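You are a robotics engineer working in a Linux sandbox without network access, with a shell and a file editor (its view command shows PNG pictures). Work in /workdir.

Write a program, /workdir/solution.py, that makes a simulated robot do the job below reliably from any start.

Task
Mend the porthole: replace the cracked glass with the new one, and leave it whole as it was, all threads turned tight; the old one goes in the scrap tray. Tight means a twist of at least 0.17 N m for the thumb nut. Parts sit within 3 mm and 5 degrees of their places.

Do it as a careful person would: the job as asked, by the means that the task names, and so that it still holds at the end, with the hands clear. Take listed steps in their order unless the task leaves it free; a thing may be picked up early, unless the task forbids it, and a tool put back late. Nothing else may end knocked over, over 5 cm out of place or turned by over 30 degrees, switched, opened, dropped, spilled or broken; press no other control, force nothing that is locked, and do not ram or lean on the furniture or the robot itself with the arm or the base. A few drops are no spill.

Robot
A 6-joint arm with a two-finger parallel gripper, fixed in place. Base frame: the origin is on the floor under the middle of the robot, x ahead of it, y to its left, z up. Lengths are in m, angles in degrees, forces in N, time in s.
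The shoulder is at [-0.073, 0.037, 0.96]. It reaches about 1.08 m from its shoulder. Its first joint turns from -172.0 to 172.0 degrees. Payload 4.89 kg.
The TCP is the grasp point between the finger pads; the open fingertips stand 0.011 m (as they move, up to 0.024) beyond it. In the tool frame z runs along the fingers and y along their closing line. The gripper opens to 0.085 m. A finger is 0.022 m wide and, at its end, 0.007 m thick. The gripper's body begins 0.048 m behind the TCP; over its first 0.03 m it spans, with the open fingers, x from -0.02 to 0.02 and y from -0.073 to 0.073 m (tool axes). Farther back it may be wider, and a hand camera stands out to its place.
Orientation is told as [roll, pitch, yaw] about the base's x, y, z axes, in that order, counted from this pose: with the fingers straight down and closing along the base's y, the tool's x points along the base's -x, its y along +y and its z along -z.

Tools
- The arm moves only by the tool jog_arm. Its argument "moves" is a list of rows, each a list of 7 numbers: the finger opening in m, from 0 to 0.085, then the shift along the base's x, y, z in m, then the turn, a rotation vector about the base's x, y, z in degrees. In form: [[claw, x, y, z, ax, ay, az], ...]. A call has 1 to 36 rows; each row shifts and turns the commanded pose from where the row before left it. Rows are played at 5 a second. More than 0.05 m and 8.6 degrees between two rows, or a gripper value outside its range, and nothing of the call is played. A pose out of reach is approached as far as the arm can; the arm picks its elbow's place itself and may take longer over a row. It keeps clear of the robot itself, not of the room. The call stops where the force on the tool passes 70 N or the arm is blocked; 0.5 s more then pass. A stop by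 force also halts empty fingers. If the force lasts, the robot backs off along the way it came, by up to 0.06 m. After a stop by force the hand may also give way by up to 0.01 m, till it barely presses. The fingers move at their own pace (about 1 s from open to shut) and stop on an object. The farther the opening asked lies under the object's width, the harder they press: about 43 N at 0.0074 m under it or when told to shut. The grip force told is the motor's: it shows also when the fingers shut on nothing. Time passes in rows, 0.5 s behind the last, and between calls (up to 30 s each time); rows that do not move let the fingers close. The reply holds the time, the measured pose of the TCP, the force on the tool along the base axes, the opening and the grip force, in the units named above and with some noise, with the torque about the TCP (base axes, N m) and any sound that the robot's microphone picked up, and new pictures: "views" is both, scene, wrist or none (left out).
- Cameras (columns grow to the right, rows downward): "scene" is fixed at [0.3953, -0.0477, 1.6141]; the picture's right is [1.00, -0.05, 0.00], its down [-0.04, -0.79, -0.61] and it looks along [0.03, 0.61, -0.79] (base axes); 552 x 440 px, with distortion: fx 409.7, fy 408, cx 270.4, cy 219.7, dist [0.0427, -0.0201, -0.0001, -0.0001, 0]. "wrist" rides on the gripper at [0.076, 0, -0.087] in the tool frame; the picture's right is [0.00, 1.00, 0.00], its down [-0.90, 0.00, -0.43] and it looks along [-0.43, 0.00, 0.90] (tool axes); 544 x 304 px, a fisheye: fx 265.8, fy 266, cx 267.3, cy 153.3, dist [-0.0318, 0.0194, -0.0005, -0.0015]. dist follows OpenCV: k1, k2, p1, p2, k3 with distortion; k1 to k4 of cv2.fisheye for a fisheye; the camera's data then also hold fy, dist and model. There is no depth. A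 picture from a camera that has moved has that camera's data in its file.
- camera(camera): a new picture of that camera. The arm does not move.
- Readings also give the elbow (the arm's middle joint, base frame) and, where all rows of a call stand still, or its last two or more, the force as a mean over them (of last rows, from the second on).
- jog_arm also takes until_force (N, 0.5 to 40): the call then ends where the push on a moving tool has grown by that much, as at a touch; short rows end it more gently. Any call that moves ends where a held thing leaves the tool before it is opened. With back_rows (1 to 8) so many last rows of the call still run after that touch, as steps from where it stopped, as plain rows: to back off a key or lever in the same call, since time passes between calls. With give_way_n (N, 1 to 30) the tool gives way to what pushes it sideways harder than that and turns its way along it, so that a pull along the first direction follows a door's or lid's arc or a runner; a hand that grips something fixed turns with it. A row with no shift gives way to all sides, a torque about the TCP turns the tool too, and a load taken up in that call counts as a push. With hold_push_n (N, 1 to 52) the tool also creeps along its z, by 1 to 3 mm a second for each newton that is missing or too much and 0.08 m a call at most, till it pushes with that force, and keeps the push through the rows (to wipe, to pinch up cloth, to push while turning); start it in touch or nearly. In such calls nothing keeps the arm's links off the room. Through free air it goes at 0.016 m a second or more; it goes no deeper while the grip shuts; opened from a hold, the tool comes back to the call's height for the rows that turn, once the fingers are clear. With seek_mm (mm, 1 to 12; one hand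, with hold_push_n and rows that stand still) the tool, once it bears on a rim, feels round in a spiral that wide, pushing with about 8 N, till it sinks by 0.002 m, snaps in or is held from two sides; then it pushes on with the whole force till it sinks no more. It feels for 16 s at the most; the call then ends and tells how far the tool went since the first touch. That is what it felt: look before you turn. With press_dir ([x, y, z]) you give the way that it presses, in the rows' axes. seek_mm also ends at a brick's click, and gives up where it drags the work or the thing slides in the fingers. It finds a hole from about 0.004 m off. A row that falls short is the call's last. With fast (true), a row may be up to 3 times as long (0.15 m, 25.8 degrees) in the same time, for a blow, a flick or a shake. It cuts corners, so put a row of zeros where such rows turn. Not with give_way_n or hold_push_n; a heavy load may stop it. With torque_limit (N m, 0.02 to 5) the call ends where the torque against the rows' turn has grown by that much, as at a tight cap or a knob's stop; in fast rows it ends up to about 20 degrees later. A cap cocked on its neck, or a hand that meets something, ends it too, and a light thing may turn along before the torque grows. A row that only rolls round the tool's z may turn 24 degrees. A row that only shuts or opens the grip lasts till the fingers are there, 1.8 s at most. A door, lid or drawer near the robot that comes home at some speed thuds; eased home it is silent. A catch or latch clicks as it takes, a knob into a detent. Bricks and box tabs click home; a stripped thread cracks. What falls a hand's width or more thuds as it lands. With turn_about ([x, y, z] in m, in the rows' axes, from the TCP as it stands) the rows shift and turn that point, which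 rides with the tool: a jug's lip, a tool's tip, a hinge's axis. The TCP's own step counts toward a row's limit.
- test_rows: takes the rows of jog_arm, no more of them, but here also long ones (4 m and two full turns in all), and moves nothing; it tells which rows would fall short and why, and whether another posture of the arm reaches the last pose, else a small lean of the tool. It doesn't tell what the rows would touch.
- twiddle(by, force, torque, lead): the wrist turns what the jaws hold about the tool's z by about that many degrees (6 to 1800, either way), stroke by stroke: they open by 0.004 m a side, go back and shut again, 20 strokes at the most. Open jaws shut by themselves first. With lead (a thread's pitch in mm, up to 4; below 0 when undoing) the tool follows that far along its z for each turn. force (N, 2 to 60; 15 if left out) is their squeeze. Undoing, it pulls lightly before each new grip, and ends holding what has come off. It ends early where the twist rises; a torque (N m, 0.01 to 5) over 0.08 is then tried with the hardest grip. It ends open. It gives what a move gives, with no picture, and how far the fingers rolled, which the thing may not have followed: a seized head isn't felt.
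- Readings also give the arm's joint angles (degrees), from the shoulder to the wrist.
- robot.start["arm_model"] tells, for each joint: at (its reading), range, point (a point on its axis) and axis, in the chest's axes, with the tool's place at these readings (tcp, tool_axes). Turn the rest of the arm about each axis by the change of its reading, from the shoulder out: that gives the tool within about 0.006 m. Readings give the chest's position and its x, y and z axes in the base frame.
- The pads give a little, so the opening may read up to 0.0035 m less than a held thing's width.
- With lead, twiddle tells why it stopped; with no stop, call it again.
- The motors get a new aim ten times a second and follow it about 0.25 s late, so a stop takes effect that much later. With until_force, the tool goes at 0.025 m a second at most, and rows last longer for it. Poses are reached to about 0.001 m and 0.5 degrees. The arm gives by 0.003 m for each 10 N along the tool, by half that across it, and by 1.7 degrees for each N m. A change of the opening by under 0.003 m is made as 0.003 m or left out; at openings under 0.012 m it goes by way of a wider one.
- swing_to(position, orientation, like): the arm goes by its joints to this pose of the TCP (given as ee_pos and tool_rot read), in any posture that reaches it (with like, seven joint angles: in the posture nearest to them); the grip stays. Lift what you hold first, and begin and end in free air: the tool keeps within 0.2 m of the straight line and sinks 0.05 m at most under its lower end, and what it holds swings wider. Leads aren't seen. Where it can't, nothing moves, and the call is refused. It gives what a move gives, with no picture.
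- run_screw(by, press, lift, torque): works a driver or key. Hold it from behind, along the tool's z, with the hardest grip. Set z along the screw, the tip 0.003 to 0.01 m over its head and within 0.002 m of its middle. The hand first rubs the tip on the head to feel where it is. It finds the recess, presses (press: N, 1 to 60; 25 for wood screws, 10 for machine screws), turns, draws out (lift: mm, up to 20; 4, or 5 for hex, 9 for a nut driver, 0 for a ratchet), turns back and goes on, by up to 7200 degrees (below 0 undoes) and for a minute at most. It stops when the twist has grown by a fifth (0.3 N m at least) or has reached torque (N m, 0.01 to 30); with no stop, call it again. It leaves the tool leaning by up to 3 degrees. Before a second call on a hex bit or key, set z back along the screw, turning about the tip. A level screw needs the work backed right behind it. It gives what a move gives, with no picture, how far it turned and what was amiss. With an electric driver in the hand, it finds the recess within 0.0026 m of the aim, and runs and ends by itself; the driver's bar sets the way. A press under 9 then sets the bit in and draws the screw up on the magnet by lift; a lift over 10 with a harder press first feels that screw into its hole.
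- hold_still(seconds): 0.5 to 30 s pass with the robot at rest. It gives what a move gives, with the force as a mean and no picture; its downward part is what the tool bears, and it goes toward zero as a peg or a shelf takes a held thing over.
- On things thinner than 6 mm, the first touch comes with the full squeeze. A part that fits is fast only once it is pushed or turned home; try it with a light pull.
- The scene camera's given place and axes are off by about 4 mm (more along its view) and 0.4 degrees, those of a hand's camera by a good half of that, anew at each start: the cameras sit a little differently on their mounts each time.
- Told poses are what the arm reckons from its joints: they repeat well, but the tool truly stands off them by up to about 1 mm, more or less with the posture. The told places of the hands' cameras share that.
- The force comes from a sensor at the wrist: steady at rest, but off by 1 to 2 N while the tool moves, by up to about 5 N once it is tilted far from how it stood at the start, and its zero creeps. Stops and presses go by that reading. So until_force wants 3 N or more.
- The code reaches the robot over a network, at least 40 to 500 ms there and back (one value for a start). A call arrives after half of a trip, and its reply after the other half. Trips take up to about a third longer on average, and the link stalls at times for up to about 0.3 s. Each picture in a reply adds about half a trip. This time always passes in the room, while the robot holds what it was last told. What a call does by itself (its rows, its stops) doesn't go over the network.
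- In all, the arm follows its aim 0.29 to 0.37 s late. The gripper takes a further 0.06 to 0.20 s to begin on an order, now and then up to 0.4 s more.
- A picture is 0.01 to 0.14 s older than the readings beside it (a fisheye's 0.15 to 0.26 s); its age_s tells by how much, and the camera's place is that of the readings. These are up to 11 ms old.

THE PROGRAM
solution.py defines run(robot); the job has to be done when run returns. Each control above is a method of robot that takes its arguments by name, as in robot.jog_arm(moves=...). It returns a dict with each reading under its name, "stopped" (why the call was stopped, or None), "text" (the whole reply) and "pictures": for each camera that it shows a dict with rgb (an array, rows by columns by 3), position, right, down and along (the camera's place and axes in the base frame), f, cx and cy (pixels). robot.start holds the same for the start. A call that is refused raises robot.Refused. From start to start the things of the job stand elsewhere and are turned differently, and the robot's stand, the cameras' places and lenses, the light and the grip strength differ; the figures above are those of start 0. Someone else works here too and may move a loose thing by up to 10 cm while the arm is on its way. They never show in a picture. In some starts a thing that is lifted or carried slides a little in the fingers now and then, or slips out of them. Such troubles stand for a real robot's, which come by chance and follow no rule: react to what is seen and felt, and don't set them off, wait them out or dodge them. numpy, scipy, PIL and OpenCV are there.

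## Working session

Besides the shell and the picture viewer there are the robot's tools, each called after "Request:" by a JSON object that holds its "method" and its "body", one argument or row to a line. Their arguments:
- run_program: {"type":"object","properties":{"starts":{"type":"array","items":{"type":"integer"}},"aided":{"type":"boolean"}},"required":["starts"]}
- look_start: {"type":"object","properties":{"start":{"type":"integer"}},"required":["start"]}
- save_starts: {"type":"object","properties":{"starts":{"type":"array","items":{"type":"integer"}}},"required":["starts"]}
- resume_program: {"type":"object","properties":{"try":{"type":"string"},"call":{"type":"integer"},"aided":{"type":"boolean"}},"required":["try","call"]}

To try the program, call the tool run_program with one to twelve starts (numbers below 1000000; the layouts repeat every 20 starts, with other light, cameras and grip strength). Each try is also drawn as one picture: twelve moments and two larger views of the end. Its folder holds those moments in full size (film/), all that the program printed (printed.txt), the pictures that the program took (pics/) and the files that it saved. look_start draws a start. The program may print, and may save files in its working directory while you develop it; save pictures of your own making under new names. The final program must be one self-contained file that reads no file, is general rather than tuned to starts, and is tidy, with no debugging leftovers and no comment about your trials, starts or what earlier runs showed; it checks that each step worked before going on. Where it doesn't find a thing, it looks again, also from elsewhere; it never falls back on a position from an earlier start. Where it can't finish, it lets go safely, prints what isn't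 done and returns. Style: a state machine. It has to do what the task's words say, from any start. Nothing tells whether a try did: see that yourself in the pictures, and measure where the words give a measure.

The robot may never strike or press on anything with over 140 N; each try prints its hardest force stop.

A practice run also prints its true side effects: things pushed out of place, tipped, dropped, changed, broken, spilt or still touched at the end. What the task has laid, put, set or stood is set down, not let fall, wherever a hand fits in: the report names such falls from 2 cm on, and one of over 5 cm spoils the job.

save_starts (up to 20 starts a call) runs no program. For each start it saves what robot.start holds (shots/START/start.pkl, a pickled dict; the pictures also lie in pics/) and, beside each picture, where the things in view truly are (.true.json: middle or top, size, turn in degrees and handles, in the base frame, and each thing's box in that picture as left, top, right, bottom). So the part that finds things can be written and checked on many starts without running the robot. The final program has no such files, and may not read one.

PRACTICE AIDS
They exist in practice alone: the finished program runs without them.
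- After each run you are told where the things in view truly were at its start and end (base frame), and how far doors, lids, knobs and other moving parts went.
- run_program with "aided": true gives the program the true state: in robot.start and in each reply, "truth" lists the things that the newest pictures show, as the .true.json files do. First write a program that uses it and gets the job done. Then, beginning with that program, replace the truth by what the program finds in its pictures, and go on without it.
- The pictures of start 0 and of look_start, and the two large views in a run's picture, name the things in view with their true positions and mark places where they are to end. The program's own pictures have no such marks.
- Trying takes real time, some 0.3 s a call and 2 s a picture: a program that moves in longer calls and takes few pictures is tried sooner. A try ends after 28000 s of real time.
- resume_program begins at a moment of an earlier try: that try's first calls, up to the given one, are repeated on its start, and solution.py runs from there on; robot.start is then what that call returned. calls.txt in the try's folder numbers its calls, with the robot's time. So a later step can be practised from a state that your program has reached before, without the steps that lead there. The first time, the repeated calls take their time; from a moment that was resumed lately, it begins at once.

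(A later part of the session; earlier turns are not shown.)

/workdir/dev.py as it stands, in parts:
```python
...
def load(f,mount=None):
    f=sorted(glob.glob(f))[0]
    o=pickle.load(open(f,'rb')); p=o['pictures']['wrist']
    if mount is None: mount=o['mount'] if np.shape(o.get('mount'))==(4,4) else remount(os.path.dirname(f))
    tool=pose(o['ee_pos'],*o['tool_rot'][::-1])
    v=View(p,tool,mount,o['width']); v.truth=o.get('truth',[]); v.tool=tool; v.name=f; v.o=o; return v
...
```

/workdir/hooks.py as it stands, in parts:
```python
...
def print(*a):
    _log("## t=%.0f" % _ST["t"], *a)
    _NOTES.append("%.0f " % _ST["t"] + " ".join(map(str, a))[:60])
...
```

```bash
cd /workdir; for s in 340 341 342 352 353 350 355 351 347 359 349; do echo "=== $s"; grep "^PROF MODE\|^PROF.* nut from 20[0-9][0-9] to 2[12][0-9][0-9]:.\{60,\}\|^##" runs/023_start$s/log.txt | cut -c1-200; done
```

```text
=== 340
## t=536 fit bezel: the held part slipped out of the fingers
PROF MODE ('new', 0, (1, 2, 0), 0)
## t=666 fit nuts: the fingers did not close on the second nut
## t=1025 fit nuts: the held part slipped out of the fingers
## t=1054 fit nuts: the held part slipped out of the fingers
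## t=1095 fit nuts: the first nut met something on its way
## t=1151 fit nuts: the first nut met something on its way
## t=1288 fit nuts: the first nut is not to be found
## t=1421 fit nuts: the first nut is not to be found
## t=1559 fit nuts: the first nut is not to be found
## t=1559 Not done: fit nuts, tighten nuts, test nuts
=== 341
PROF MODE ('new', 0, (2, 0, 1), 0)
PROF third nut from 2031 to 2291: 1 2 2 2 1 2 1 2 -1 3 1 2 1 2 2 2 3 1 3 2 0 0 1 2 2 0 1 5 1 0 1 4 2 3 2 2 2 2 1 2 1 2 2 3 1 2 2 3 1 3 1 2 Fz -0.5
## t=1685 Done: the porthole has its new glass and is tight; the old glass is in the tray.
=== 342
PROF MODE ('new', 0, (0, 1, 2), 1)
PROF first nut from 2031 to 2291: 0 1 2 3 2 3 3 2 2 1 1 3 3 2 2 1 2 3 4 2 1 3 1 2 2 3 4 2 3 3 1 2 3 4 2 2 1 3 2 4 3 3 2 2 3 1 2 2 2 1 5 3 Fz 0.4
PROF second nut from 2031 to 2291: 3 4 3 4 4 4 4 3 2 4 2 4 2 3 4 2 3 3 2 3 4 3 4 4 4 5 4 4 5 4 3 3 4 4 4 3 5 5 3 3 4 4 3 3 2 5 4 3 5 5 3 3 Fz 0.4
PROF third nut from 2030 to 2290: 4 4 4 2 4 4 4 2 3 4 4 5 4 4 3 4 4 3 6 7 4 3 6 5 5 3 4 6 5 5 4 4 3 3 4 4 5 4 4 5 5 6 4 5 3 5 4 5 5 4 3 4 Fz -2.3
## t=1836 Done: the porthole has its new glass and is tight; the old glass is in the tray.
=== 352
PROF MODE ('new', 0, (1, 0, 2), 0)
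## t=573 fit guard: the fingers did not close on the guard
PROF second nut from 2030 to 2290: 5 5 4 5 4 3 3 3 4 4 5 5 3 3 4 3 5 4 4 -2 4 5 4 4 5 5 4 4 4 4 5 4 4 5 4 4 5 4 4 4 5 5 5 6 5 3 5 5 5 3 4 7 Fz -3.0
PROF first nut from 2030 to 2290: 1 2 3 3 2 2 3 2 3 2 3 2 3 3 2 4 2 2 4 3 3 1 2 2 3 2 2 2 3 3 2 3 4 2 4 2 2 2 2 3 2 2 2 2 2 1 2 3 2 1 3 2 Fz -0.2
PROF third nut from 2030 to 2290: 2 2 0 1 3 3 3 2 2 3 2 2 2 1 3 2 2 4 2 2 1 2 3 3 4 2 3 3 3 3 2 2 2 3 3 2 2 2 3 3 2 2 2 2 3 3 2 1 2 1 3 3 Fz 0.3
## t=1776 Done: the porthole has its new glass and is tight; the old glass is in the tray.
=== 353
PROF MODE ('new', 0, (2, 1, 0), 1)
PROF third nut from 2030 to 2290: 3 2 5 2 5 2 4 5 4 2 4 3 0 5 3 4 4 3 4 6 0 2 5 4 6 3 3 4 6 4 4 6 5 6 5 6 4 5 4 5 6 5 4 5 6 4 4 2 3 4 7 6 Fz 0.4
PROF first nut from 2030 to 2290: -2 1 1 1 0 0 -2 2 1 1 0 2 0 -1 0 1 0 0 0 2 5 2 0 1 0 1 2 3 3 0 0 3 1 3 1 -1 1 2 1 2 2 2 3 0 -2 1 2 2 1 3 3 0 Fz -2.7
## t=1584 Done: the porthole has its new glass and is tight; the old glass is in the tray.
=== 350
PROF MODE ('new', 120, (1, 2, 0), 0)
PROF third nut from 2031 to 2290: -3 1 0 1 1 0 1 0 2 2 0 -1 0 0 2 2 0 2 2 0 0 2 0 3 1 1 1 3 2 1 2 1 0 1 0 2 2 0 3 2 0 -1 0 2 1 0 0 0 1 2 2 0 Fz -3.1
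PROF first nut from 2030 to 2290: 1 -1 0 0 2 1 -1 0 0 1 2 0 -1 2 1 2 1 0 2 3 0 -1 1 0 0 -2 1 1 1 1 1 0 1 0 1 2 2 -1 1 1 2 2 0 1 4 1 0 1 2 3 3 0 Fz -2.0
## t=1736 Done: the porthole has its new glass and is tight; the old glass is in the tray.
=== 355
## t=538 fit bezel: the held part slipped out of the fingers
PROF MODE ('new', 0, (0, 2, 1), 0)
## t=636 fit guard: the held part slipped out of the fingers
PROF first nut from 2030 to 2290: -1 2 1 2 3 3 3 2 1 2 3 3 4 2 2 2 1 3 3 2 3 2 2 1 3 2 3 2 1 2 1 2 2 2 1 2 2 2 2 1 1 1 1 1 3 1 1 3 1 1 1 1 Fz -0.5
## t=930 fit nuts: the held part slipped out of the fingers
PROF third nut from 2030 to 2290: 3 2 3 2 3 2 3 2 2 2 2 2 3 3 2 3 3 3 4 1 3 3 3 3 3 4 3 4 3 3 3 3 3 2 4 3 2 3 3 3 4 3 3 3 3 3 3 3 3 3 2 3 Fz -0.2
PROF second nut from 2030 to 2290: 2 1 2 1 1 3 2 3 3 2 2 3 2 2 4 3 3 3 4 2 3 3 3 3 2 3 4 3 2 3 2 3 3 2 2 3 3 4 4 3 3 5 3 3 4 3 2 5 5 4 4 4 Fz -3.4
## t=1925 Done: the porthole has its new glass and is tight; the old glass is in the tray.
=== 351
PROF MODE ('old', 0, (0, 1, 2), 0)
PROF first nut from 2031 to 2155: 3 2 3 3 1 3 2 2 2 3 2 1 2 3 2 2 2 2 3 1 5 10 14 19 25 Fz 0.7
PROF second nut from 2030 to 2155: 2 2 3 2 3 3 4 3 3 2 2 2 3 3 3 2 2 4 4 2 6 11 17 20 26 Fz 0.7
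PROF third nut from 2030 to 2290: 2 3 3 4 2 2 3 3 3 2 2 3 2 3 3 2 3 3 3 3 3 2 2 2 3 2 2 2 2 3 2 2 2 2 2 2 2 3 1 3 2 2 2 3 3 3 3 2 2 3 2 3 Fz 1.5
## t=1902 Done: the porthole has its new glass and is tight; the old glass is in the tray.
=== 347
PROF MODE ('old', 120, (1, 2, 0), 0)
PROF second nut from 2030 to 2259: 2 2 3 1 2 2 2 2 2 2 0 2 2 2 2 1 1 2 2 1 3 1 3 2 2 2 2 3 3 3 3 2 2 2 1 1 3 2 3 3 3 3 20 9 9 31 Fz 0.2
PROF third nut from 2030 to 2164: 3 2 3 3 3 2 3 3 3 3 3 3 2 1 4 2 2 1 3 2 3 3 4 9 12 18 24 Fz 0.4
PROF first nut from 2030 to 2160: 3 2 3 2 3 1 1 2 3 1 3 3 3 2 3 1 2 2 3 3 3 4 8 14 17 22 Fz 0.1
## t=1856 Done: the porthole has its new glass and is tight; the old glass is in the tray.
=== 359
PROF MODE ('old', 0, (2, 1, 0), 1)
PROF third nut from 2030 to 2214: 18 9 0 1 2 2 2 2 0 2 1 4 3 3 3 2 2 2 3 3 1 2 2 2 2 2 1 3 1 3 2 3 1 0 4 19 41 Fz -1.3
PROF second nut from 2030 to 2160: 1 2 1 1 3 4 2 2 3 2 3 2 3 2 3 3 2 3 3 4 3 9 13 18 22 27 Fz -0.3
PROF first nut from 2030 to 2160: 2 2 3 2 4 4 2 1 2 2 2 1 2 3 2 2 2 2 1 4 5 11 5 14 19 22 Fz -0.9
## t=1535 Done: the porthole has its new glass and is tight; the old glass is in the tray.
=== 349
## t=215 remove nuts: the held part slipped out of the fingers
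PROF MODE ('old', 120, (0, 1, 2), 0)
PROF first nut from 2030 to 2159: -3 2 2 2 2 3 2 3 1 2 4 3 3 1 2 3 2 3 1 2 3 7 11 16 20 23 Fz 0.1
## t=773 fit nuts: the fingers did not close on the second nut
## t=832 fit nuts: the second nut met something on its way
## t=974 fit nuts: the second nut met something on its way
## t=1118 fit nuts: the second nut is not to be found
## t=1162 fit nuts: the hand finds no room for the second nut
## t=1269 fit nuts: the second nut is not to be found
## t=1385 fit nuts: the second nut is not to be found
## t=1511 fit nuts: the held part slipped out of the fingers
## t=1511 Not done: fit nuts, tighten nuts, test nuts
```

```bash
cd /workdir; for s in 351 347 359; do echo "=== $s"; grep "^PROF\|^##" runs/023_start$s/log.txt | sed -e "s/\[('gasket.*guard', /G/" | cut -c1-170; done
```

```text
=== 351
PROF MODE ('old', 0, (0, 1, 2), 0)
PROF catches first nut -0.4 True
PROF first nut from 2031 to 2155: 3 2 3 3 1 3 2 2 2 3 2 1 2 3 2 2 2 2 3 1 5 10 14 19 25 Fz 0.7
PROF NUTS lone ['145 z807', '-', '-'] G[0.545, 0.476, 0.806], 0)]
PROF catches second nut -0.2 True
PROF second nut from 2030 to 2155: 2 2 3 2 3 3 4 3 3 2 2 2 3 3 3 2 2 4 4 2 6 11 17 20 26 Fz 0.7
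PROF NUTS lone ['-120 z809', '151 z807', '-'] G[0.544, 0.475, 0.807], 0)]
PROF catches third nut 1.3 True
PROF third nut from 2030 to 2290: 2 3 3 4 2 2 3 3 3 2 2 3 2 3 3 2 3 3 3 3 3 2 2 2 3 2 2 2 2 3 2 2 2 2 2 2 2 3 1 3 2 2 2 3 3 3 3 2 2 3 2 3 Fz 1.5
PROF NUTS lone ['-119 z809', '-114 z809', '13 z807'] G[0.545, 0.474, 0.806], 0)]
PROF first nut from 2019 to 2099: 4 2 3 2 2 2 2 2 4 3 3 3 2 3 3 3 Fz 1.3
PROF second nut from 2020 to 2100: 2 2 2 4 2 2 3 3 2 2 2 1 3 2 3 2 Fz 1.3
PROF third nut from 2020 to 2099: 3 3 3 2 3 2 3 2 2 1 1 2 2 2 1 1 Fz 1.1
PROF NUTS round ['-160 z808', '-154 z808', '-156 z808'] G[0.545, 0.474, 0.806], 0)]
PROF first nut from 2099 to 2119: 1 2 3 2 Fz 1.2
PROF second nut from 2100 to 2120: 1 2 2 1 Fz 1.3
PROF third nut from 2099 to 2119: 1 3 2 2 Fz 1.6
PROF NUTS round ['-180 z808', '-173 z807', '-175 z808'] G[0.545, 0.474, 0.806], 0)]
PROF first nut from 2119 to 2139: 4 4 5 9 Fz 1.3
PROF second nut from 2120 to 2139: 2 3 6 10 Fz 1.2
PROF third nut from 2119 to 2139: 2 2 3 2 Fz 1.2
PROF NUTS round ['160 z808', '167 z807', '165 z808'] G[0.545, 0.474, 0.806], 0)]
PROF first nut from 2139 to 2153: 13 17 22 Fz 1.1
PROF second nut from 2139 to 2154: 16 20 22 Fz 1.2
PROF third nut from 2139 to 2154: 3 2 2 Fz 1.4
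PROF NUTS round ['146 z807', '154 z807', '150 z808'] G[0.545, 0.474, 0.806], 0)]
PROF first nut from 2153 to 2168: 24 32 45 Fz 0.9
PROF second nut from 2154 to 2168: 24 28 45 Fz 1.3
PROF third nut from 2154 to 2169: 4 2 3 Fz 1.1
PROF NUTS round ['138 z807', '145 z807', '135 z808'] G[0.545, 0.474, 0.806], 0)]
PROF first nut from 2168 to 2182: 8 32 43 Fz 1.2
PROF second nut from 2168 to 2182: 10 36 44 Fz 1.1
PROF third nut from 2169 to 2184: 2 2 2 Fz 0.7
PROF NUTS round ['138 z807', '145 z807', '120 z808'] G[0.545, 0.474, 0.806], 0)]
PROF first nut from 2182 to 2196: 8 33 44 Fz 1.0
PROF second nut from 2182 to 2196: 7 33 41 Fz 1.0
PROF third nut from 2184 to 2199: 3 4 5 Fz 1.2
PROF NUTS round ['138 z807', '145 z807', '104 z808'] G[0.545, 0.474, 0.806], 0)]
PROF first nut from 2196 to 2210: 8 31 43 Fz 1.4
PROF second nut from 2196 to 2210: 8 33 44 Fz 1.2
PROF third nut from 2199 to 2214: 4 3 4 Fz 0.9
PROF NUTS round ['138 z807', '145 z807', '89 z808'] G[0.545, 0.474, 0.806], 0)]
PROF first nut from 2210 to 2224: 8 31 44 Fz 1.0
PROF second nut from 2210 to 2224: 7 33 43 Fz 1.2
PROF third nut from 2214 to 2229: 3 3 2 Fz 1.1
PROF NUTS round ['138 z807', '145 z807', '74 z808'] G[0.545, 0.474, 0.806], 0)]
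PROF first nut from 2224 to 2184: -22 -24 -19 -15 -9 -4 -3 -3 Fz 1.1
PROF second nut from 2224 to 2184: -24 -24 -20 -13 -10 -4 -4 -4 Fz 1.0
PROF third nut from 2229 to 2189: -3 -4 -3 -3 -3 -4 -3 -4 Fz 0.9
## t=1902 Done: the porthole has its new glass and is tight; the old glass is in the tray.
=== 347
PROF MODE ('old', 120, (1, 2, 0), 0)
PROF catches second nut 0.5 True
PROF second nut from 2030 to 2259: 2 2 3 1 2 2 2 2 2 2 0 2 2 2 2 1 1 2 2 1 3 1 3 2 2 2 2 3 3 3 3 2 2 2 1 1 3 2 3 3 3 3 20 9 9 31 Fz 0.2
PROF NUTS lone ['-', '77 z807', '-'] G[0.474, 0.471, 0.807], 1)]
PROF catches third nut 0.6 True
PROF third nut from 2030 to 2164: 3 2 3 3 3 2 3 3 3 3 3 3 2 1 4 2 2 1 3 2 3 3 4 9 12 18 24 Fz 0.4
PROF NUTS lone ['-', '-88 z809', '144 z807'] G[0.475, 0.471, 0.807], 0)]
PROF catches first nut 0.2 True
PROF first nut from 2030 to 2160: 3 2 3 2 3 1 1 2 3 1 3 3 3 2 3 1 2 2 3 3 3 4 8 14 17 22 Fz 0.1
PROF NUTS lone ['149 z807', '-88 z809', '-126 z809'] G[0.474, 0.472, 0.806], 0)]
PROF second nut from 2020 to 2099: 3 3 2 0 3 2 3 3 2 3 3 3 1 2 3 1 Fz 0.6
PROF third nut from 2019 to 2099: 3 3 4 3 3 3 4 4 3 2 3 2 3 3 4 2 Fz 0.2
PROF first nut from 2020 to 2100: 2 2 3 1 1 1 2 1 2 2 1 2 3 2 1 2 Fz 0.2
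PROF NUTS round ['-150 z808', '-127 z808', '-165 z808'] G[0.474, 0.471, 0.806], 0)]
PROF second nut from 2099 to 2119: 3 3 2 2 Fz 0.2
PROF third nut from 2099 to 2119: 6 4 4 5 Fz 0.3
PROF first nut from 2100 to 2119: 1 1 1 1 Fz 0.5
PROF NUTS round ['-170 z808', '-147 z808', '175 z807'] G[0.474, 0.471, 0.806], 0)]
PROF second nut from 2119 to 2139: 2 3 2 4 Fz 0.4
PROF third nut from 2119 to 2138: 4 4 7 13 Fz 0.5
PROF first nut from 2119 to 2139: 1 4 3 3 Fz 0.4
PROF NUTS round ['170 z808', '-167 z807', '157 z807'] G[0.474, 0.471, 0.806], 0)]
PROF second nut from 2139 to 2154: 3 4 6 Fz 0.9
PROF third nut from 2138 to 2153: 14 25 26 Fz 0.8
PROF first nut from 2139 to 2154: 8 9 11 Fz 0.7
PROF NUTS round ['161 z808', '178 z807', '143 z807'] G[0.474, 0.471, 0.806], 0)]
PROF second nut from 2154 to 2168: 3 12 14 Fz 0.6
PROF third nut from 2153 to 2167: 17 31 28 Fz 0.9
PROF first nut from 2154 to 2168: 14 19 27 Fz 0.3
PROF NUTS round ['147 z807', '169 z807', '137 z807'] G[0.474, 0.471, 0.806], 0)]
PROF second nut from 2168 to 2183: 19 15 6 Fz 0.5
PROF third nut from 2167 to 2182: 4 10 28 Fz 0.4
PROF first nut from 2168 to 2182: 26 30 33 Fz 0.3
PROF NUTS round ['141 z807', '164 z807', '137 z807'] G[0.474, 0.471, 0.806], 0)]
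PROF second nut from 2183 to 2198: 23 26 20 Fz 0.5
PROF third nut from 2182 to 2196: 8 8 29 Fz 0.5
PROF first nut from 2182 to 2196: 7 32 36 Fz 0.1
PROF NUTS round ['141 z807', '156 z807', '136 z807'] G[0.474, 0.471, 0.806], 0)]
PROF second nut from 2198 to 2212: 25 34 31 Fz 0.5
PROF third nut from 2196 to 2211: 9 11 31 Fz 0.3
PROF first nut from 2196 to 2210: 11 34 36 Fz 0.0
PROF NUTS round ['141 z807', '149 z807', '136 z807'] G[0.474, 0.471, 0.806], 0)]
PROF second nut from 2212 to 2227: 16 36 34 Fz 0.7
PROF third nut from 2211 to 2225: 9 9 29 Fz 0.0
PROF first nut from 2210 to 2225: 9 28 30 Fz 0.2
PROF NUTS round ['141 z807', '149 z807', '136 z807'] G[0.474, 0.471, 0.806], 0)]
PROF second nut from 2227 to 2187: -23 -30 -27 -24 -16 -12 -5 -6 Fz 0.3
PROF third nut from 2225 to 2185: -27 -27 -23 -17 -12 -6 -7 -4 Fz 0.7
PROF first nut from 2225 to 2185: -27 -28 -23 -17 -12 -7 -4 -4 Fz 0.0
## t=1856 Done: the porthole has its new glass and is tight; the old glass is in the tray.
=== 359
PROF MODE ('old', 0, (2, 1, 0), 1)
PROF catches third nut 0.5 True
PROF third nut from 2030 to 2214: 18 9 0 1 2 2 2 2 0 2 1 4 3 3 3 2 2 2 3 3 1 2 2 2 2 2 1 3 1 3 2 3 1 0 4 19 41 Fz -1.3
PROF NUTS lone ['-', '-', '116 z807'] G[0.523, 0.458, 0.806], 0)]
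PROF catches second nut -0.4 True
PROF second nut from 2030 to 2160: 1 2 1 1 3 4 2 2 3 2 3 2 3 2 3 3 2 3 3 4 3 9 13 18 22 27 Fz -0.3
PROF NUTS lone ['-', '136 z807', '-90 z809'] G[0.524, 0.458, 0.807], 0)]
PROF catches first nut 0.1 True
PROF first nut from 2030 to 2160: 2 2 3 2 4 4 2 1 2 2 2 1 2 3 2 2 2 2 1 4 5 11 5 14 19 22 Fz -0.9
PROF NUTS lone ['142 z807', '-134 z809', '-90 z809'] G[0.523, 0.458, 0.807], 0)]
PROF third nut from 2020 to 2100: 3 3 2 2 2 4 3 4 3 4 3 4 3 3 3 2 Fz -0.5
PROF second nut from 2020 to 2099: 3 3 3 3 3 4 3 3 2 3 2 3 3 4 3 3 Fz -0.6
PROF first nut from 2020 to 2101: 2 4 2 1 1 2 3 2 0 2 2 2 2 2 2 2 Fz -0.4
PROF NUTS round ['-167 z807', '-173 z807', '-130 z808'] G[0.523, 0.458, 0.806], 0)]
PROF third nut from 2100 to 2120: 2 2 2 1 Fz -0.5
PROF second nut from 2099 to 2119: 2 1 1 1 Fz -0.7
PROF first nut from 2101 to 2120: 1 2 2 3 Fz -0.4
PROF NUTS round ['173 z807', '167 z807', '-150 z808'] G[0.523, 0.458, 0.806], 0)]
PROF third nut from 2120 to 2140: 2 2 1 4 Fz -0.9
PROF second nut from 2119 to 2139: 3 6 13 12 Fz -0.3
PROF first nut from 2120 to 2140: 5 6 8 10 Fz -0.7
PROF NUTS round ['156 z807', '149 z807', '-170 z808'] G[0.523, 0.458, 0.806], 0)]
PROF third nut from 2140 to 2155: 5 4 3 Fz -1.2
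PROF second nut from 2139 to 2153: 19 24 27 Fz -0.6
PROF first nut from 2140 to 2155: 13 19 25 Fz -0.4
PROF NUTS round ['142 z807', '135 z807', '176 z808'] G[0.523, 0.458, 0.806], 0)]
PROF third nut from 2155 to 2170: 0 3 2 Fz -0.4
PROF second nut from 2153 to 2168: 9 20 24 Fz -0.5
PROF first nut from 2155 to 2169: 12 20 28 Fz -0.4
PROF NUTS round ['139 z807', '132 z807', '161 z808'] G[0.523, 0.458, 0.806], 0)]
PROF third nut from 2170 to 2184: 1 4 7 Fz 0.1
PROF second nut from 2168 to 2182: 15 7 27 Fz -0.2
PROF first nut from 2169 to 2183: 16 7 28 Fz -0.3
PROF NUTS round ['139 z807', '131 z807', '146 z808'] G[0.523, 0.458, 0.806], 0)]
PROF third nut from 2184 to 2199: 10 15 20 Fz -0.5
PROF second nut from 2182 to 2196: 17 5 27 Fz -0.9
PROF first nut from 2183 to 2198: 17 8 29 Fz -0.2
PROF NUTS round ['139 z807', '131 z807', '131 z807'] G[0.523, 0.458, 0.806], 0)]
PROF third nut from 2199 to 2213: 23 25 23 Fz -0.5
PROF second nut from 2196 to 2211: 16 0 26 Fz -0.1
PROF first nut from 2198 to 2212: 16 8 28 Fz -0.7
PROF NUTS round ['139 z807', '131 z807', '120 z807'] G[0.523, 0.458, 0.806], 0)]
PROF third nut from 2213 to 2228: 40 32 24 Fz -0.4
PROF second nut from 2211 to 2225: 14 0 26 Fz -0.3
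PROF first nut from 2212 to 2227: 17 6 27 Fz -0.4
PROF NUTS round ['139 z807', '131 z807', '119 z807'] G[0.523, 0.458, 0.806], 0)]
PROF third nut from 2228 to 2188: -11 -11 -25 -25 -20 -16 -13 -4 Fz 0.0
PROF second nut from 2225 to 2186: -21 -26 -18 -14 -9 -1 -5 -3 Fz 2.8
PROF first nut from 2227 to 2187: -21 -21 -14 -9 -4 -6 -6 -3 Fz 0.2
## t=1535 Done: the porthole has its new glass and is tight; the old glass is in the tray.
```

```bash
cd /workdir; for s in 341 350 353; do echo "=== $s"; grep "^PROF\|^##" runs/023_start$s/log.txt | sed -e "s/\[('gasket.*guard', /G/" -e "s/ Fz.*//" -e "s/PROF //" | cut -c1-190 | grep -v "from 20[12][09] to 2[01]"; done; for s in 340; do echo "=== $s"; grep "^PROF\|^##" runs/023_start$s/log.txt | sed -e "s/\[('gasket.*guard', /G/" | cut -c1-190|head -12; done
```

```text
=== 341
MODE ('new', 0, (2, 0, 1), 0)
catches third nut 0.5 True
third nut from 2031 to 2291: 1 2 2 2 1 2 1 2 -1 3 1 2 1 2 2 2 3 1 3 2 0 0 1 2 2 0 1 5 1 0 1 4 2 3 2 2 2 2 1 2 1 2 2 3 1 2 2 3 1 3 1 2
NUTS lone ['-', '-', '-7 z807'] G[0.543, 0.367, 0.807], 1)]
catches first nut 0.1 True
first nut from 2031 to 2090: 1 1 2 0 3 2 4 14 14 7 9 26
NUTS lone ['-130 z808', '-', '-136 z809'] G[0.544, 0.368, 0.807], 0)]
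catches second nut 0.9 True
second nut from 2028 to 2047: -2 19 20 35
NUTS lone ['-100 z809', '-113 z808', '-136 z809'] G[0.544, 0.367, 0.807], 0)]
NUTS round ['-121 z808', '-120 z808', '-176 z808'] G[0.544, 0.367, 0.807], 0)]
third nut from 2100 to 2120: 2 5 6 6
first nut from 2100 to 2120: 24 18 9 7
second nut from 2100 to 2119: 17 20 14 7
NUTS round ['-124 z808', '-121 z808', '164 z807'] G[0.544, 0.367, 0.807], 0)]
third nut from 2120 to 2140: 0 20 9 2
first nut from 2120 to 2140: 24 27 14 4
second nut from 2119 to 2139: 24 26 19 10
NUTS round ['-125 z808', '-122 z808', '146 z807'] G[0.544, 0.367, 0.807], 0)]
third nut from 2140 to 2155: 5 9 7
first nut from 2140 to 2155: 28 26 17
second nut from 2139 to 2154: 22 32 22
NUTS round ['-125 z808', '-124 z808', '131 z807'] G[0.544, 0.367, 0.807], 0)]
third nut from 2155 to 2169: 9 4 4
first nut from 2155 to 2170: 26 26 16
second nut from 2154 to 2168: 17 27 26
NUTS round ['-126 z808', '-126 z808', '119 z807'] G[0.544, 0.367, 0.807], 0)]
third nut from 2169 to 2184: 11 15 1
first nut from 2170 to 2184: 33 27 19
second nut from 2168 to 2183: 21 29 30
NUTS round ['-127 z808', '-128 z808', '102 z807'] G[0.544, 0.367, 0.807], 0)]
third nut from 2184 to 2198: 1 4 7
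first nut from 2184 to 2199: 30 28 19
second nut from 2183 to 2197: 0 2 4
NUTS round ['-128 z808', '-143 z808', '89 z807'] G[0.544, 0.367, 0.807], 0)]
third nut from 2198 to 2213: 3 4 4
first nut from 2199 to 2214: 2 3 3
second nut from 2197 to 2212: 3 0 1
NUTS round ['-143 z808', '-158 z808', '74 z807'] G[0.544, 0.367, 0.807], 0)]
third nut from 2213 to 2228: 3 8 6
first nut from 2214 to 2228: 2 3 2
second nut from 2212 to 2227: 0 4 3
NUTS round ['-157 z808', '-172 z808', '59 z807'] G[0.544, 0.368, 0.806], 0)]
third nut from 2228 to 2188: -1 -5 -4 -4 -3 -4 -2 -3
first nut from 2228 to 2188: -4 -3 -4 -4 -3 -2 -2 -4
second nut from 2227 to 2187: 1 -4 -5 -4 -6 -3 0 -3
## t=1685 Done: the porthole has its new glass and is tight; the old glass is in the tray.
=== 350
MODE ('new', 120, (1, 2, 0), 0)
catches second nut 0.8 True
second nut from 2030 to 2040: 13 28
NUTS lone ['-', '-105 z808', '-'] G[0.702, 0.472, 0.807], 0)]
catches third nut 0.3 True
third nut from 2031 to 2290: -3 1 0 1 1 0 1 0 2 2 0 -1 0 0 2 2 0 2 2 0 0 2 0 3 1 1 1 3 2 1 2 1 0 1 0 2 2 0 3 2 0 -1 0 2 1 0 0 0 1 2 2 0
NUTS lone ['-', '-135 z809', '-2 z807'] G[0.703, 0.471, 0.807], 1)]
catches first nut 0.6 True
first nut from 2030 to 2290: 1 -1 0 0 2 1 -1 0 0 1 2 0 -1 2 1 2 1 0 2 3 0 -1 1 0 0 -2 1 1 1 1 1 0 1 0 1 2 2 -1 1 1 2 2 0 1 4 1 0 1 2 3 3 0
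NUTS lone ['-3 z807', '-135 z809', '-131 z809'] G[0.702, 0.472, 0.807], 1)]
NUTS round ['-172 z808', '-112 z808', '-169 z808'] G[0.702, 0.472, 0.807], 0)]
second nut from 2099 to 2119: 19 8 16 32
third nut from 2100 to 2120: 7 14 2 2
first nut from 2100 to 2119: 2 1 1 0
NUTS round ['168 z808', '-112 z808', '178 z807'] G[0.702, 0.472, 0.807], 0)]
second nut from 2119 to 2138: 18 11 12 31
third nut from 2120 to 2140: 2 3 4 5
first nut from 2119 to 2139: 0 1 1 -1
NUTS round ['148 z808', '-113 z808', '158 z807'] G[0.702, 0.472, 0.807], 0)]
second nut from 2138 to 2153: 18 13 10
third nut from 2140 to 2155: 3 15 10
first nut from 2139 to 2154: 3 1 2
NUTS round ['134 z807', '-113 z808', '148 z807'] G[0.702, 0.472, 0.807], 0)]
second nut from 2153 to 2167: 8 11 7
third nut from 2155 to 2170: 15 9 4
first nut from 2154 to 2169: 3 1 0
NUTS round ['119 z807', '-113 z808', '133 z807'] G[0.702, 0.472, 0.807], 0)]
second nut from 2167 to 2182: 11 5 -3
third nut from 2170 to 2185: 4 4 8
first nut from 2169 to 2184: 2 1 2
NUTS round ['104 z807', '-113 z808', '117 z807'] G[0.702, 0.472, 0.807], 0)]
second nut from 2182 to 2197: 14 14 8
third nut from 2185 to 2199: 6 7 16
first nut from 2184 to 2199: 0 3 1
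NUTS round ['89 z807', '-114 z808', '104 z807'] G[0.702, 0.472, 0.807], 0)]
second nut from 2197 to 2212: 17 11 -4
third nut from 2199 to 2214: 11 21 17
first nut from 2199 to 2214: 7 -1 1
NUTS round ['74 z807', '-114 z808', '96 z807'] G[0.702, 0.472, 0.806], 0)]
second nut from 2212 to 2227: 16 15 4
third nut from 2214 to 2229: 2 3 8
first nut from 2214 to 2229: 3 6 2
NUTS round ['59 z807', '-114 z808', '83 z807'] G[0.702, 0.472, 0.806], 0)]
second nut from 2227 to 2187: -10 -16 -10 -6 -17 -22 -25 -18
third nut from 2229 to 2189: -11 -17 -13 -8 -16 -3 0 -2
first nut from 2229 to 2189: -2 -3 6 -2 -4 -4 -3 -1
## t=1736 Done: the porthole has its new glass and is tight; the old glass is in the tray.
=== 353
MODE ('new', 0, (2, 1, 0), 1)
catches third nut 0.7 True
third nut from 2030 to 2290: 3 2 5 2 5 2 4 5 4 2 4 3 0 5 3 4 4 3 4 6 0 2 5 4 6 3 3 4 6 4 4 6 5 6 5 6 4 5 4 5 6 5 4 5 6 4 4 2 3 4 7 6
NUTS lone ['-', '-', '-17 z807'] G[0.476, 0.461, 0.807], 1)]
catches second nut 0.2 True
second nut from 2030 to 2049: 4 11 20 27
NUTS lone ['-', '-109 z808', '-147 z809'] G[0.476, 0.46, 0.807], 0)]
catches first nut 0.6 True
first nut from 2030 to 2290: -2 1 1 1 0 0 -2 2 1 1 0 2 0 -1 0 1 0 0 0 2 5 2 0 1 0 1 2 3 3 0 0 3 1 3 1 -1 1 2 1 2 2 2 3 0 -2 1 2 2 1 3 3 0
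NUTS lone ['15 z807', '-121 z809', '-147 z809'] G[0.476, 0.46, 0.807], 1)]
NUTS round ['-154 z808', '-161 z808', '-169 z808'] G[0.476, 0.46, 0.807], 0)]
third nut from 2100 to 2119: 19 4 11 24
second nut from 2100 to 2120: 7 9 5 3
first nut from 2100 to 2120: 5 5 5 5
NUTS round ['-174 z807', '180 z808', '-170 z808'] G[0.476, 0.46, 0.807], 0)]
third nut from 2119 to 2139: 15 15 3 22
second nut from 2120 to 2140: 3 4 2 3
first nut from 2120 to 2139: 2 3 1 2
NUTS round ['166 z807', '160 z807', '-172 z808'] G[0.476, 0.46, 0.807], 0)]
third nut from 2139 to 2154: 9 12 4
second nut from 2140 to 2154: 2 5 10
first nut from 2139 to 2154: 5 4 6
NUTS round ['151 z807', '145 z807', '-172 z808'] G[0.476, 0.46, 0.806], 0)]
third nut from 2154 to 2168: 21 17 8
second nut from 2154 to 2169: 7 3 3
first nut from 2154 to 2169: 4 7 6
NUTS round ['137 z807', '132 z807', '-173 z808'] G[0.476, 0.46, 0.807], 0)]
third nut from 2168 to 2183: 17 21 14
second nut from 2169 to 2184: 5 4 4
first nut from 2169 to 2184: 6 3 6
NUTS round ['122 z807', '117 z807', '-175 z808'] G[0.476, 0.46, 0.806], 0)]
third nut from 2183 to 2198: 16 23 20
second nut from 2184 to 2199: 2 7 8
first nut from 2184 to 2198: 4 12 10
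NUTS round ['108 z807', '103 z807', '-177 z808'] G[0.476, 0.46, 0.806], 0)]
third nut from 2198 to 2212: 23 22 18
second nut from 2199 to 2213: 13 5 3
first nut from 2198 to 2213: 9 7 6
NUTS round ['93 z807', '89 z807', '-178 z808'] G[0.476, 0.46, 0.806], 0)]
third nut from 2212 to 2226: 19 29 21
second nut from 2213 to 2228: 3 0 3
first nut from 2213 to 2228: 1 5 7
NUTS round ['78 z807', '75 z807', '180 z808'] G[0.476, 0.46, 0.806], 0)]
third nut from 2226 to 2186: 2 -13 -19 -26 -23 -21 -19 -15
second nut from 2228 to 2188: -5 -9 -6 -13 -4 -1 -3 -2
first nut from 2228 to 2188: -3 -8 -8 -9 -6 -19 -6 -6
## t=1584 Done: the porthole has its new glass and is tight; the old glass is in the tray.
=== 340
## t=536 fit bezel: the held part slipped out of the fingers
PROF MODE ('new', 0, (1, 2, 0), 0)
## t=666 fit nuts: the fingers did not close on the second nut
PROF catches second nut 0.7 True
PROF second nut from 2030 to 2035: 28 Fz -0.1
PROF NUTS lone ['-', '-86 z808', '-'] G[0.514, 0.464, 0.807], 0)]
PROF catches third nut 0.5 True
PROF third nut from 2030 to 2039: 18 29 Fz 0.5
PROF NUTS lone ['-', '-111 z809', '-101 z808'] G[0.514, 0.464, 0.807], 0)]
## t=1025 fit nuts: the held part slipped out of the fingers
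## t=1054 fit nuts: the held part slipped out of the fingers
## t=1095 fit nuts: the first nut met something on its way
```

```bash
cd /workdir; cat > t9.py <<'EOF'
import pickle,glob,sys
for d in ["021_start302","021_start313","023_start350","023_start340"]:
    fs=sorted(glob.glob("runs/%s/[0-9]*.pkl"%d))
    for f in fs[-1:]+fs[1:2]:
        o=pickle.load(open(f,"rb"))
        print(f)
        for t in o["truth"]:
            if any(k in t["name"] for k in ("porthole f","porthole g","porthole b","nut","glass")): print("  ",{k:v for k,v in t.items() if k not in("box",)})
EOF
python3 t9.py | cut -c1-260
```

```text
runs/021_start302/061.pkl
   {'name': 'porthole frame', 'centre': [0.573, 0.47, 0.774], 'size': [0.17, 0.17, 0.069], 'yaw': -78.0, 'tilt': 0, 'foot_top_z': [0.74, 0.809]}
   {'name': 'glass', 'centre': [0.572, 0.47, 0.776], 'size': [0.052, 0.052, 0.016], 'yaw': -72.0, 'tilt': 0, 'foot_top_z': [0.768, 0.784]}
   {'name': 'porthole gasket', 'centre': [0.572, 0.471, 0.787], 'size': [0.058, 0.058, 0.008], 'yaw': -78.0, 'tilt': 8, 'foot_top_z': [0.779, 0.795]}
   {'name': 'porthole bezel', 'centre': [0.585, 0.473, 0.794], 'size': [0.099, 0.088, 0.009], 'yaw': -78.0, 'tilt': 8, 'foot_top_z': [0.783, 0.805]}
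   {'name': 'porthole guard', 'centre': [0.585, 0.474, 0.808], 'size': [0.099, 0.088, 0.02], 'yaw': -78.0, 'tilt': 8, 'foot_top_z': [0.792, 0.825]}
   {'name': 'thumb nut', 'centre': [0.619, 0.48, 0.805], 'size': [0.025, 0.025, 0.014], 'yaw': 55.0, 'tilt': 0, 'foot_top_z': [0.798, 0.812]}
   {'name': 'thumb nut', 'centre': [0.525, 0.583, 0.747], 'size': [0.025, 0.025, 0.014], 'yaw': -42.0, 'tilt': 0, 'foot_top_z': [0.74, 0.754]}
   {'name': 'thumb nut', 'centre': [0.461, 0.415, 0.747], 'size': [0.025, 0.025, 0.014], 'yaw': -47.0, 'tilt': 0, 'foot_top_z': [0.74, 0.754]}
   {'name': 'cracked glass', 'centre': [0.673, 0.661, 0.752], 'size': [0.052, 0.052, 0.016], 'yaw': -97.0, 'tilt': 0, 'foot_top_z': [0.744, 0.76]}
runs/021_start302/001.pkl
   {'name': 'porthole frame', 'centre': [0.573, 0.47, 0.774], 'size': [0.17, 0.17, 0.069], 'yaw': -78.0, 'tilt': 0, 'foot_top_z': [0.74, 0.809]}
   {'name': 'glass', 'centre': [0.557, 0.308, 0.755], 'size': [0.052, 0.052, 0.016], 'yaw': -69.0, 'tilt': 17, 'foot_top_z': [0.738, 0.773]}
   {'name': 'porthole gasket', 'centre': [0.573, 0.47, 0.783], 'size': [0.058, 0.058, 0.008], 'yaw': -78.0, 'tilt': 0, 'foot_top_z': [0.779, 0.787]}
   {'name': 'porthole bezel', 'centre': [0.585, 0.473, 0.792], 'size': [0.099, 0.088, 0.009], 'yaw': -78.0, 'tilt': 0, 'foot_top_z': [0.787, 0.796]}
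   {'name': 'porthole guard', 'centre': [0.585, 0.473, 0.806], 'size': [0.099, 0.088, 0.02], 'yaw': -78.0, 'tilt': 0, 'foot_top_z': [0.796, 0.816]}
   {'name': 'thumb nut', 'centre': [0.619, 0.48, 0.807], 'size': [0.025, 0.025, 0.014], 'yaw': -78.0, 'tilt': 0, 'foot_top_z': [0.8, 0.814]}
   {'name': 'thumb nut', 'centre': [0.542, 0.505, 0.807], 'size': [0.025, 0.025, 0.014], 'yaw': -78.0, 'tilt': 0, 'foot_top_z': [0.8, 0.814]}
   {'name': 'thumb nut', 'centre': [0.559, 0.426, 0.807], 'size': [0.025, 0.025, 0.014], 'yaw': -78.0, 'tilt': 0, 'foot_top_z': [0.8, 0.814]}
   {'name': 'cracked glass', 'centre': [0.573, 0.47, 0.776], 'size': [0.052, 0.052, 0.016], 'yaw': -78.0, 'tilt': 0, 'foot_top_z': [0.768, 0.784]}
runs/021_start313/062.pkl
   {'name': 'porthole frame', 'centre': [0.465, 0.461, 0.774], 'size': [0.17, 0.17, 0.069], 'yaw': -98.0, 'tilt': 0, 'foot_top_z': [0.74, 0.809]}
   {'name': 'glass', 'centre': [0.464, 0.461, 0.776], 'size': [0.052, 0.052, 0.016], 'yaw': 28.0, 'tilt': 0, 'foot_top_z': [0.768, 0.784]}
   {'name': 'porthole gasket', 'centre': [0.464, 0.462, 0.788], 'size': [0.058, 0.058, 0.008], 'yaw': -98.0, 'tilt': 9, 'foot_top_z': [0.779, 0.796]}
   {'name': 'porthole bezel', 'centre': [0.476, 0.46, 0.794], 'size': [0.099, 0.088, 0.009], 'yaw': -98.0, 'tilt': 9, 'foot_top_z': [0.783, 0.806]}
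   {'name': 'porthole guard', 'centre': [0.478, 0.46, 0.809], 'size': [0.099, 0.088, 0.02], 'yaw': -98.0, 'tilt': 9, 'foot_top_z': [0.792, 0.826]}
   {'name': 'thumb nut', 'centre': [0.511, 0.455, 0.805], 'size': [0.025, 0.025, 0.014], 'yaw': -26.0, 'tilt': 0, 'foot_top_z': [0.798, 0.812]}
   {'name': 'thumb nut', 'centre': [0.457, 0.581, 0.747], 'size': [0.025, 0.025, 0.014], 'yaw': -69.0, 'tilt': 0, 'foot_top_z': [0.74, 0.754]}
   {'name': 'thumb nut', 'centre': [0.4, 0.349, 0.747], 'size': [0.025, 0.025, 0.014], 'yaw': -51.0, 'tilt': 0, 'foot_top_z': [0.74, 0.754]}
   {'name': 'cracked glass', 'centre': [0.624, 0.67, 0.752], 'size': [0.052, 0.052, 0.016], 'yaw': -18.0, 'tilt': 0, 'foot_top_z': [0.744, 0.76]}
runs/021_start313/001.pkl
   {'name': 'porthole frame', 'centre': [0.465, 0.461, 0.774], 'size': [0.17, 0.17, 0.069], 'yaw': -98.0, 'tilt': 0, 'foot_top_z': [0.74, 0.809]}
   {'name': 'glass', 'centre': [0.578, 0.311, 0.758], 'size': [0.052, 0.052, 0.016], 'yaw': 36.0, 'tilt': 0, 'foot_top_z': [0.75, 0.766]}
   {'name': 'porthole gasket', 'centre': [0.465, 0.461, 0.783], 'size': [0.058, 0.058, 0.008], 'yaw': -98.0, 'tilt': 0, 'foot_top_z': [0.779, 0.787]}
   {'name': 'porthole bezel', 'centre': [0.477, 0.46, 0.792], 'size': [0.099, 0.088, 0.009], 'yaw': -98.0, 'tilt': 0, 'foot_top_z': [0.787, 0.796]}
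   {'name': 'porthole guard', 'centre': [0.477, 0.46, 0.806], 'size': [0.099, 0.088, 0.02], 'yaw': -98.0, 'tilt': 0, 'foot_top_z': [0.796, 0.816]}
   {'name': 'thumb nut', 'centre': [0.511, 0.455, 0.807], 'size': [0.025, 0.025, 0.014], 'yaw': -98.0, 'tilt': 0, 'foot_top_z': [0.8, 0.814]}
   {'name': 'thumb nut', 'centre': [0.447, 0.505, 0.807], 'size': [0.025, 0.025, 0.014], 'yaw': -98.0, 'tilt': 0, 'foot_top_z': [0.8, 0.814]}
   {'name': 'thumb nut', 'centre': [0.436, 0.424, 0.807], 'size': [0.025, 0.025, 0.014], 'yaw': -98.0, 'tilt': 0, 'foot_top_z': [0.8, 0.814]}
   {'name': 'cracked glass', 'centre': [0.465, 0.461, 0.776], 'size': [0.052, 0.052, 0.016], 'yaw': -98.0, 'tilt': 0, 'foot_top_z': [0.768, 0.784]}
runs/023_start350/078.pkl
   {'name': 'porthole frame', 'centre': [0.707, 0.461, 0.774], 'size': [0.17, 0.17, 0.069], 'yaw': -96.0, 'tilt': 0, 'foot_top_z': [0.74, 0.809]}
   {'name': 'glass', 'centre': [0.707, 0.462, 0.776], 'size': [0.052, 0.052, 0.016], 'yaw': 113.0, 'tilt': 0, 'foot_top_z': [0.768, 0.784]}
   {'name': 'porthole gasket', 'centre': [0.708, 0.462, 0.783], 'size': [0.058, 0.058, 0.008], 'yaw': -96.0, 'tilt': 0, 'foot_top_z': [0.779, 0.788]}
   {'name': 'porthole bezel', 'centre': [0.72, 0.46, 0.792], 'size': [0.099, 0.088, 0.009], 'yaw': -96.0, 'tilt': 0, 'foot_top_z': [0.787, 0.797]}
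   {'name': 'porthole guard', 'centre': [0.702, 0.472, 0.806], 'size': [0.099, 0.088, 0.02], 'yaw': 24.0, 'tilt': 0, 'foot_top_z': [0.796, 0.817]}
   {'name': 'thumb nut', 'centre': [0.754, 0.456, 0.807], 'size': [0.025, 0.025, 0.014], 'yaw': 59.0, 'tilt': 0, 'foot_top_z': [0.8, 0.814]}
   {'name': 'thumb nut', 'centre': [0.688, 0.504, 0.808], 'size': [0.025, 0.025, 0.014], 'yaw': -114.0, 'tilt': 0, 'foot_top_z': [0.801, 0.815]}
   {'name': 'thumb nut', 'centre': [0.679, 0.423, 0.807], 'size': [0.025, 0.025, 0.014], 'yaw': 83.0, 'tilt': 0, 'foot_top_z': [0.8, 0.814]}
   {'name': 'cracked glass', 'centre': [0.572, 0.67, 0.752], 'size': [0.052, 0.052, 0.016], 'yaw': -13.0, 'tilt': 0, 'foot_top_z': [0.744, 0.76]}
runs/023_start350/001.pkl
   {'name': 'porthole frame', 'centre': [0.708, 0.461, 0.774], 'size': [0.17, 0.17, 0.069], 'yaw': -97.0, 'tilt': 0, 'foot_top_z': [0.74, 0.809]}
   {'name': 'glass', 'centre': [0.543, 0.343, 0.757], 'size': [0.052, 0.052, 0.016], 'yaw': 120.0, 'tilt': 18, 'foot_top_z': [0.738, 0.776]}
   {'name': 'porthole gasket', 'centre': [0.708, 0.461, 0.783], 'size': [0.058, 0.058, 0.008], 'yaw': -97.0, 'tilt': 0, 'foot_top_z': [0.779, 0.787]}
   {'name': 'porthole bezel', 'centre': [0.719, 0.459, 0.792], 'size': [0.099, 0.088, 0.009], 'yaw': -97.0, 'tilt': 0, 'foot_top_z': [0.787, 0.796]}
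   {'name': 'porthole guard', 'centre': [0.719, 0.459, 0.806], 'size': [0.099, 0.088, 0.02], 'yaw': -97.0, 'tilt': 0, 'foot_top_z': [0.796, 0.816]}
   {'name': 'thumb nut', 'centre': [0.754, 0.455, 0.807], 'size': [0.025, 0.025, 0.014], 'yaw': -97.0, 'tilt': 0, 'foot_top_z': [0.8, 0.814]}
   {'name': 'thumb nut', 'centre': [0.689, 0.504, 0.807], 'size': [0.025, 0.025, 0.014], 'yaw': -97.0, 'tilt': 0, 'foot_top_z': [0.8, 0.814]}
   {'name': 'thumb nut', 'centre': [0.68, 0.423, 0.807], 'size': [0.025, 0.025, 0.014], 'yaw': -97.0, 'tilt': 0, 'foot_top_z': [0.8, 0.814]}
   {'name': 'cracked glass', 'centre': [0.707, 0.461, 0.776], 'size': [0.052, 0.052, 0.016], 'yaw': -97.0, 'tilt': 0, 'foot_top_z': [0.768, 0.784]}
runs/023_start340/187.pkl
   {'name': 'porthole frame', 'centre': [0.503, 0.467, 0.774], 'size': [0.17, 0.17, 0.069], 'yaw': -97.0, 'tilt': 0, 'foot_top_z': [0.74, 0.809]}
   {'name': 'glass', 'centre': [0.503, 0.467, 0.776], 'size': [0.052, 0.052, 0.016], 'yaw': -178.0, 'tilt': 0, 'foot_top_z': [0.768, 0.784]}
   {'name': 'porthole gasket', 'centre': [0.503, 0.467, 0.784], 'size': [0.058, 0.058, 0.008], 'yaw': -97.0, 'tilt': 0, 'foot_top_z': [0.779, 0.788]}
   {'name': 'porthole bezel', 'centre': [0.515, 0.466, 0.792], 'size': [0.099, 0.088, 0.009], 'yaw': -97.0, 'tilt': 0, 'foot_top_z': [0.787, 0.797]}
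   {'name': 'porthole guard', 'centre': [0.515, 0.465, 0.807], 'size': [0.099, 0.088, 0.02], 'yaw': -97.0, 'tilt': 0, 'foot_top_z': [0.796, 0.817]}
   {'name': 'thumb nut', 'centre': [0.8, 0.477, 0.747], 'size': [0.025, 0.025, 0.014], 'yaw': -114.0, 'tilt': 0, 'foot_top_z': [0.74, 0.754]}
   {'name': 'thumb nut', 'centre': [0.484, 0.51, 0.809], 'size': [0.025, 0.025, 0.014], 'yaw': -112.0, 'tilt': 0, 'foot_top_z': [0.802, 0.816]}
   {'name': 'thumb nut', 'centre': [0.474, 0.429, 0.809], 'size': [0.025, 0.025, 0.014], 'yaw': -132.0, 'tilt': 0, 'foot_top_z': [0.802, 0.816]}
   {'name': 'cracked glass', 'centre': [0.535, 0.66, 0.752], 'size': [0.052, 0.052, 0.016], 'yaw': -79.0, 'tilt': 0, 'foot_top_z': [0.744, 0.76]}
runs/023_start340/001.pkl
   {'name': 'porthole frame', 'centre': [0.502, 0.466, 0.774], 'size': [0.17, 0.17, 0.069], 'yaw': -97.0, 'tilt': 0, 'foot_top_z': [0.74, 0.809]}
   {'name': 'glass', 'centre': [0.572, 0.324, 0.758], 'size': [0.052, 0.052, 0.016], 'yaw': -171.0, 'tilt': 0, 'foot_top_z': [0.75, 0.766]}
   {'name': 'porthole gasket', 'centre': [0.502, 0.466, 0.783], 'size': [0.058, 0.058, 0.008], 'yaw': -97.0, 'tilt': 0, 'foot_top_z': [0.779, 0.787]}
   {'name': 'porthole bezel', 'centre': [0.514, 0.464, 0.792], 'size': [0.099, 0.088, 0.009], 'yaw': -97.0, 'tilt': 0, 'foot_top_z': [0.787, 0.796]}
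   {'name': 'porthole guard', 'centre': [0.514, 0.464, 0.806], 'size': [0.099, 0.088, 0.02], 'yaw': -97.0, 'tilt': 0, 'foot_top_z': [0.796, 0.816]}
   {'name': 'thumb nut', 'centre': [0.549, 0.46, 0.807], 'size': [0.025, 0.025, 0.014], 'yaw': -97.0, 'tilt': 0, 'foot_top_z': [0.8, 0.814]}
   {'name': 'thumb nut', 'centre': [0.484, 0.509, 0.807], 'size': [0.025, 0.025, 0.014], 'yaw': -97.0, 'tilt': 0, 'foot_top_z': [0.8, 0.814]}
   {'name': 'thumb nut', 'centre': [0.474, 0.428, 0.807], 'size': [0.025, 0.025, 0.014], 'yaw': -97.0, 'tilt': 0, 'foot_top_z': [0.8, 0.814]}
   {'name': 'cracked glass', 'centre': [0.502, 0.466, 0.776], 'size': [0.052, 0.052, 0.016], 'yaw': -97.0, 'tilt': 0, 'foot_top_z': [0.768, 0.784]}
```

```bash
cd /workdir; cat > t9.py <<'EOF'
import pickle,glob,sys,re
for d in sorted(glob.glob("runs/020_*")+glob.glob("runs/021_*")+glob.glob("runs/022_*")+glob.glob("runs/023_*")):
    L=open(d+"/log.txt").read().split("\n")
    mode=[l for l in L if l.startswith(("PROF MODE","PROF glass"))]
    idx=[i for i,l in enumerate(L) if l.startswith("== STATE fit_nuts") or l.startswith("PROF touch knob after")]
    if not idx: continue
    pics=[l for l in L[:idx[0]] if l.startswith("  pic")]
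    n=int(pics[-1].split()[1])
    def row(n):
        o=pickle.load(open(d+"/%03d.pkl"%n,"rb"))
        out=[]
        for name in ("porthole gasket","porthole bezel","porthole guard"):
            for t in o["truth"]:
                if t["name"]==name: out.append("%d/%d/%d"%(round(1000*t["foot_top_z"][0])-700,round(1000*t["centre"][2])-700,round(1000*t["foot_top_z"][1])-700))
        g=[t for t in o["truth"] if "glass" in t["name"] and t["centre"][2]>0.77]
        return " ".join(out)+" "+" ".join("%s %s %s"%(t["name"][:5],t["centre"][2],t["foot_top_z"]) for t in g)
    print(d[5:],row(n),"|",(mode or [""])[0][5:30])
EOF
python3 t9.py
```

```text
020_start280 79/83/87 87/92/96 96/106/116 crack 0.776 [0.768, 0.784] | glass old [('porthole fra
020_start281 79/83/87 87/92/96 96/106/116 glass 0.776 [0.768, 0.784] | glass new [('porthole fra
020_start282 79/83/87 87/92/96 96/106/116 glass 0.776 [0.768, 0.784] | glass press [('porthole f
020_start286 79/83/87 87/92/96 96/106/116 crack 0.776 [0.768, 0.784] | glass oldturned [('portho
020_start289 79/83/87 87/92/96 96/106/116 glass 0.776 [0.768, 0.784] | glass press [('porthole f
020_start290 79/83/87 87/92/96 96/106/116 glass 0.776 [0.768, 0.784] | glass yaw [('porthole fra
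020_start291 79/83/87 87/92/96 96/106/116 crack 0.776 [0.768, 0.784] | glass old [('porthole fra
020_start292 79/83/87 87/92/96 96/106/116 glass 0.776 [0.768, 0.784] | glass new [('porthole fra
020_start293 79/83/87 87/92/96 96/106/116 glass 0.776 [0.768, 0.784] | glass new [('porthole fra
022_start320 79/84/88 87/92/97 96/107/117 glass 0.776 [0.768, 0.784] | 
022_start321 79/83/87 87/92/96 96/106/116 glass 0.776 [0.768, 0.784] | 
022_start322 79/83/87 87/92/96 96/106/116 glass 0.776 [0.768, 0.784] | 
022_start326 79/83/87 87/92/96 96/106/116 glass 0.776 [0.768, 0.784] | 
022_start327 79/84/88 87/92/97 96/107/117 glass 0.776 [0.768, 0.784] | 
022_start329 79/83/87 87/92/96 96/106/116 glass 0.776 [0.768, 0.784] | 
022_start330 79/83/87 87/92/96 96/106/116 glass 0.776 [0.768, 0.784] | 
022_start331 79/83/87 87/92/96 96/106/116 glass 0.776 [0.768, 0.784] | 
022_start332 79/83/87 87/92/96 96/106/116 glass 0.776 [0.768, 0.784] | 
022_start333 79/83/87 87/92/96 96/106/116 glass 0.776 [0.768, 0.784] | 
```

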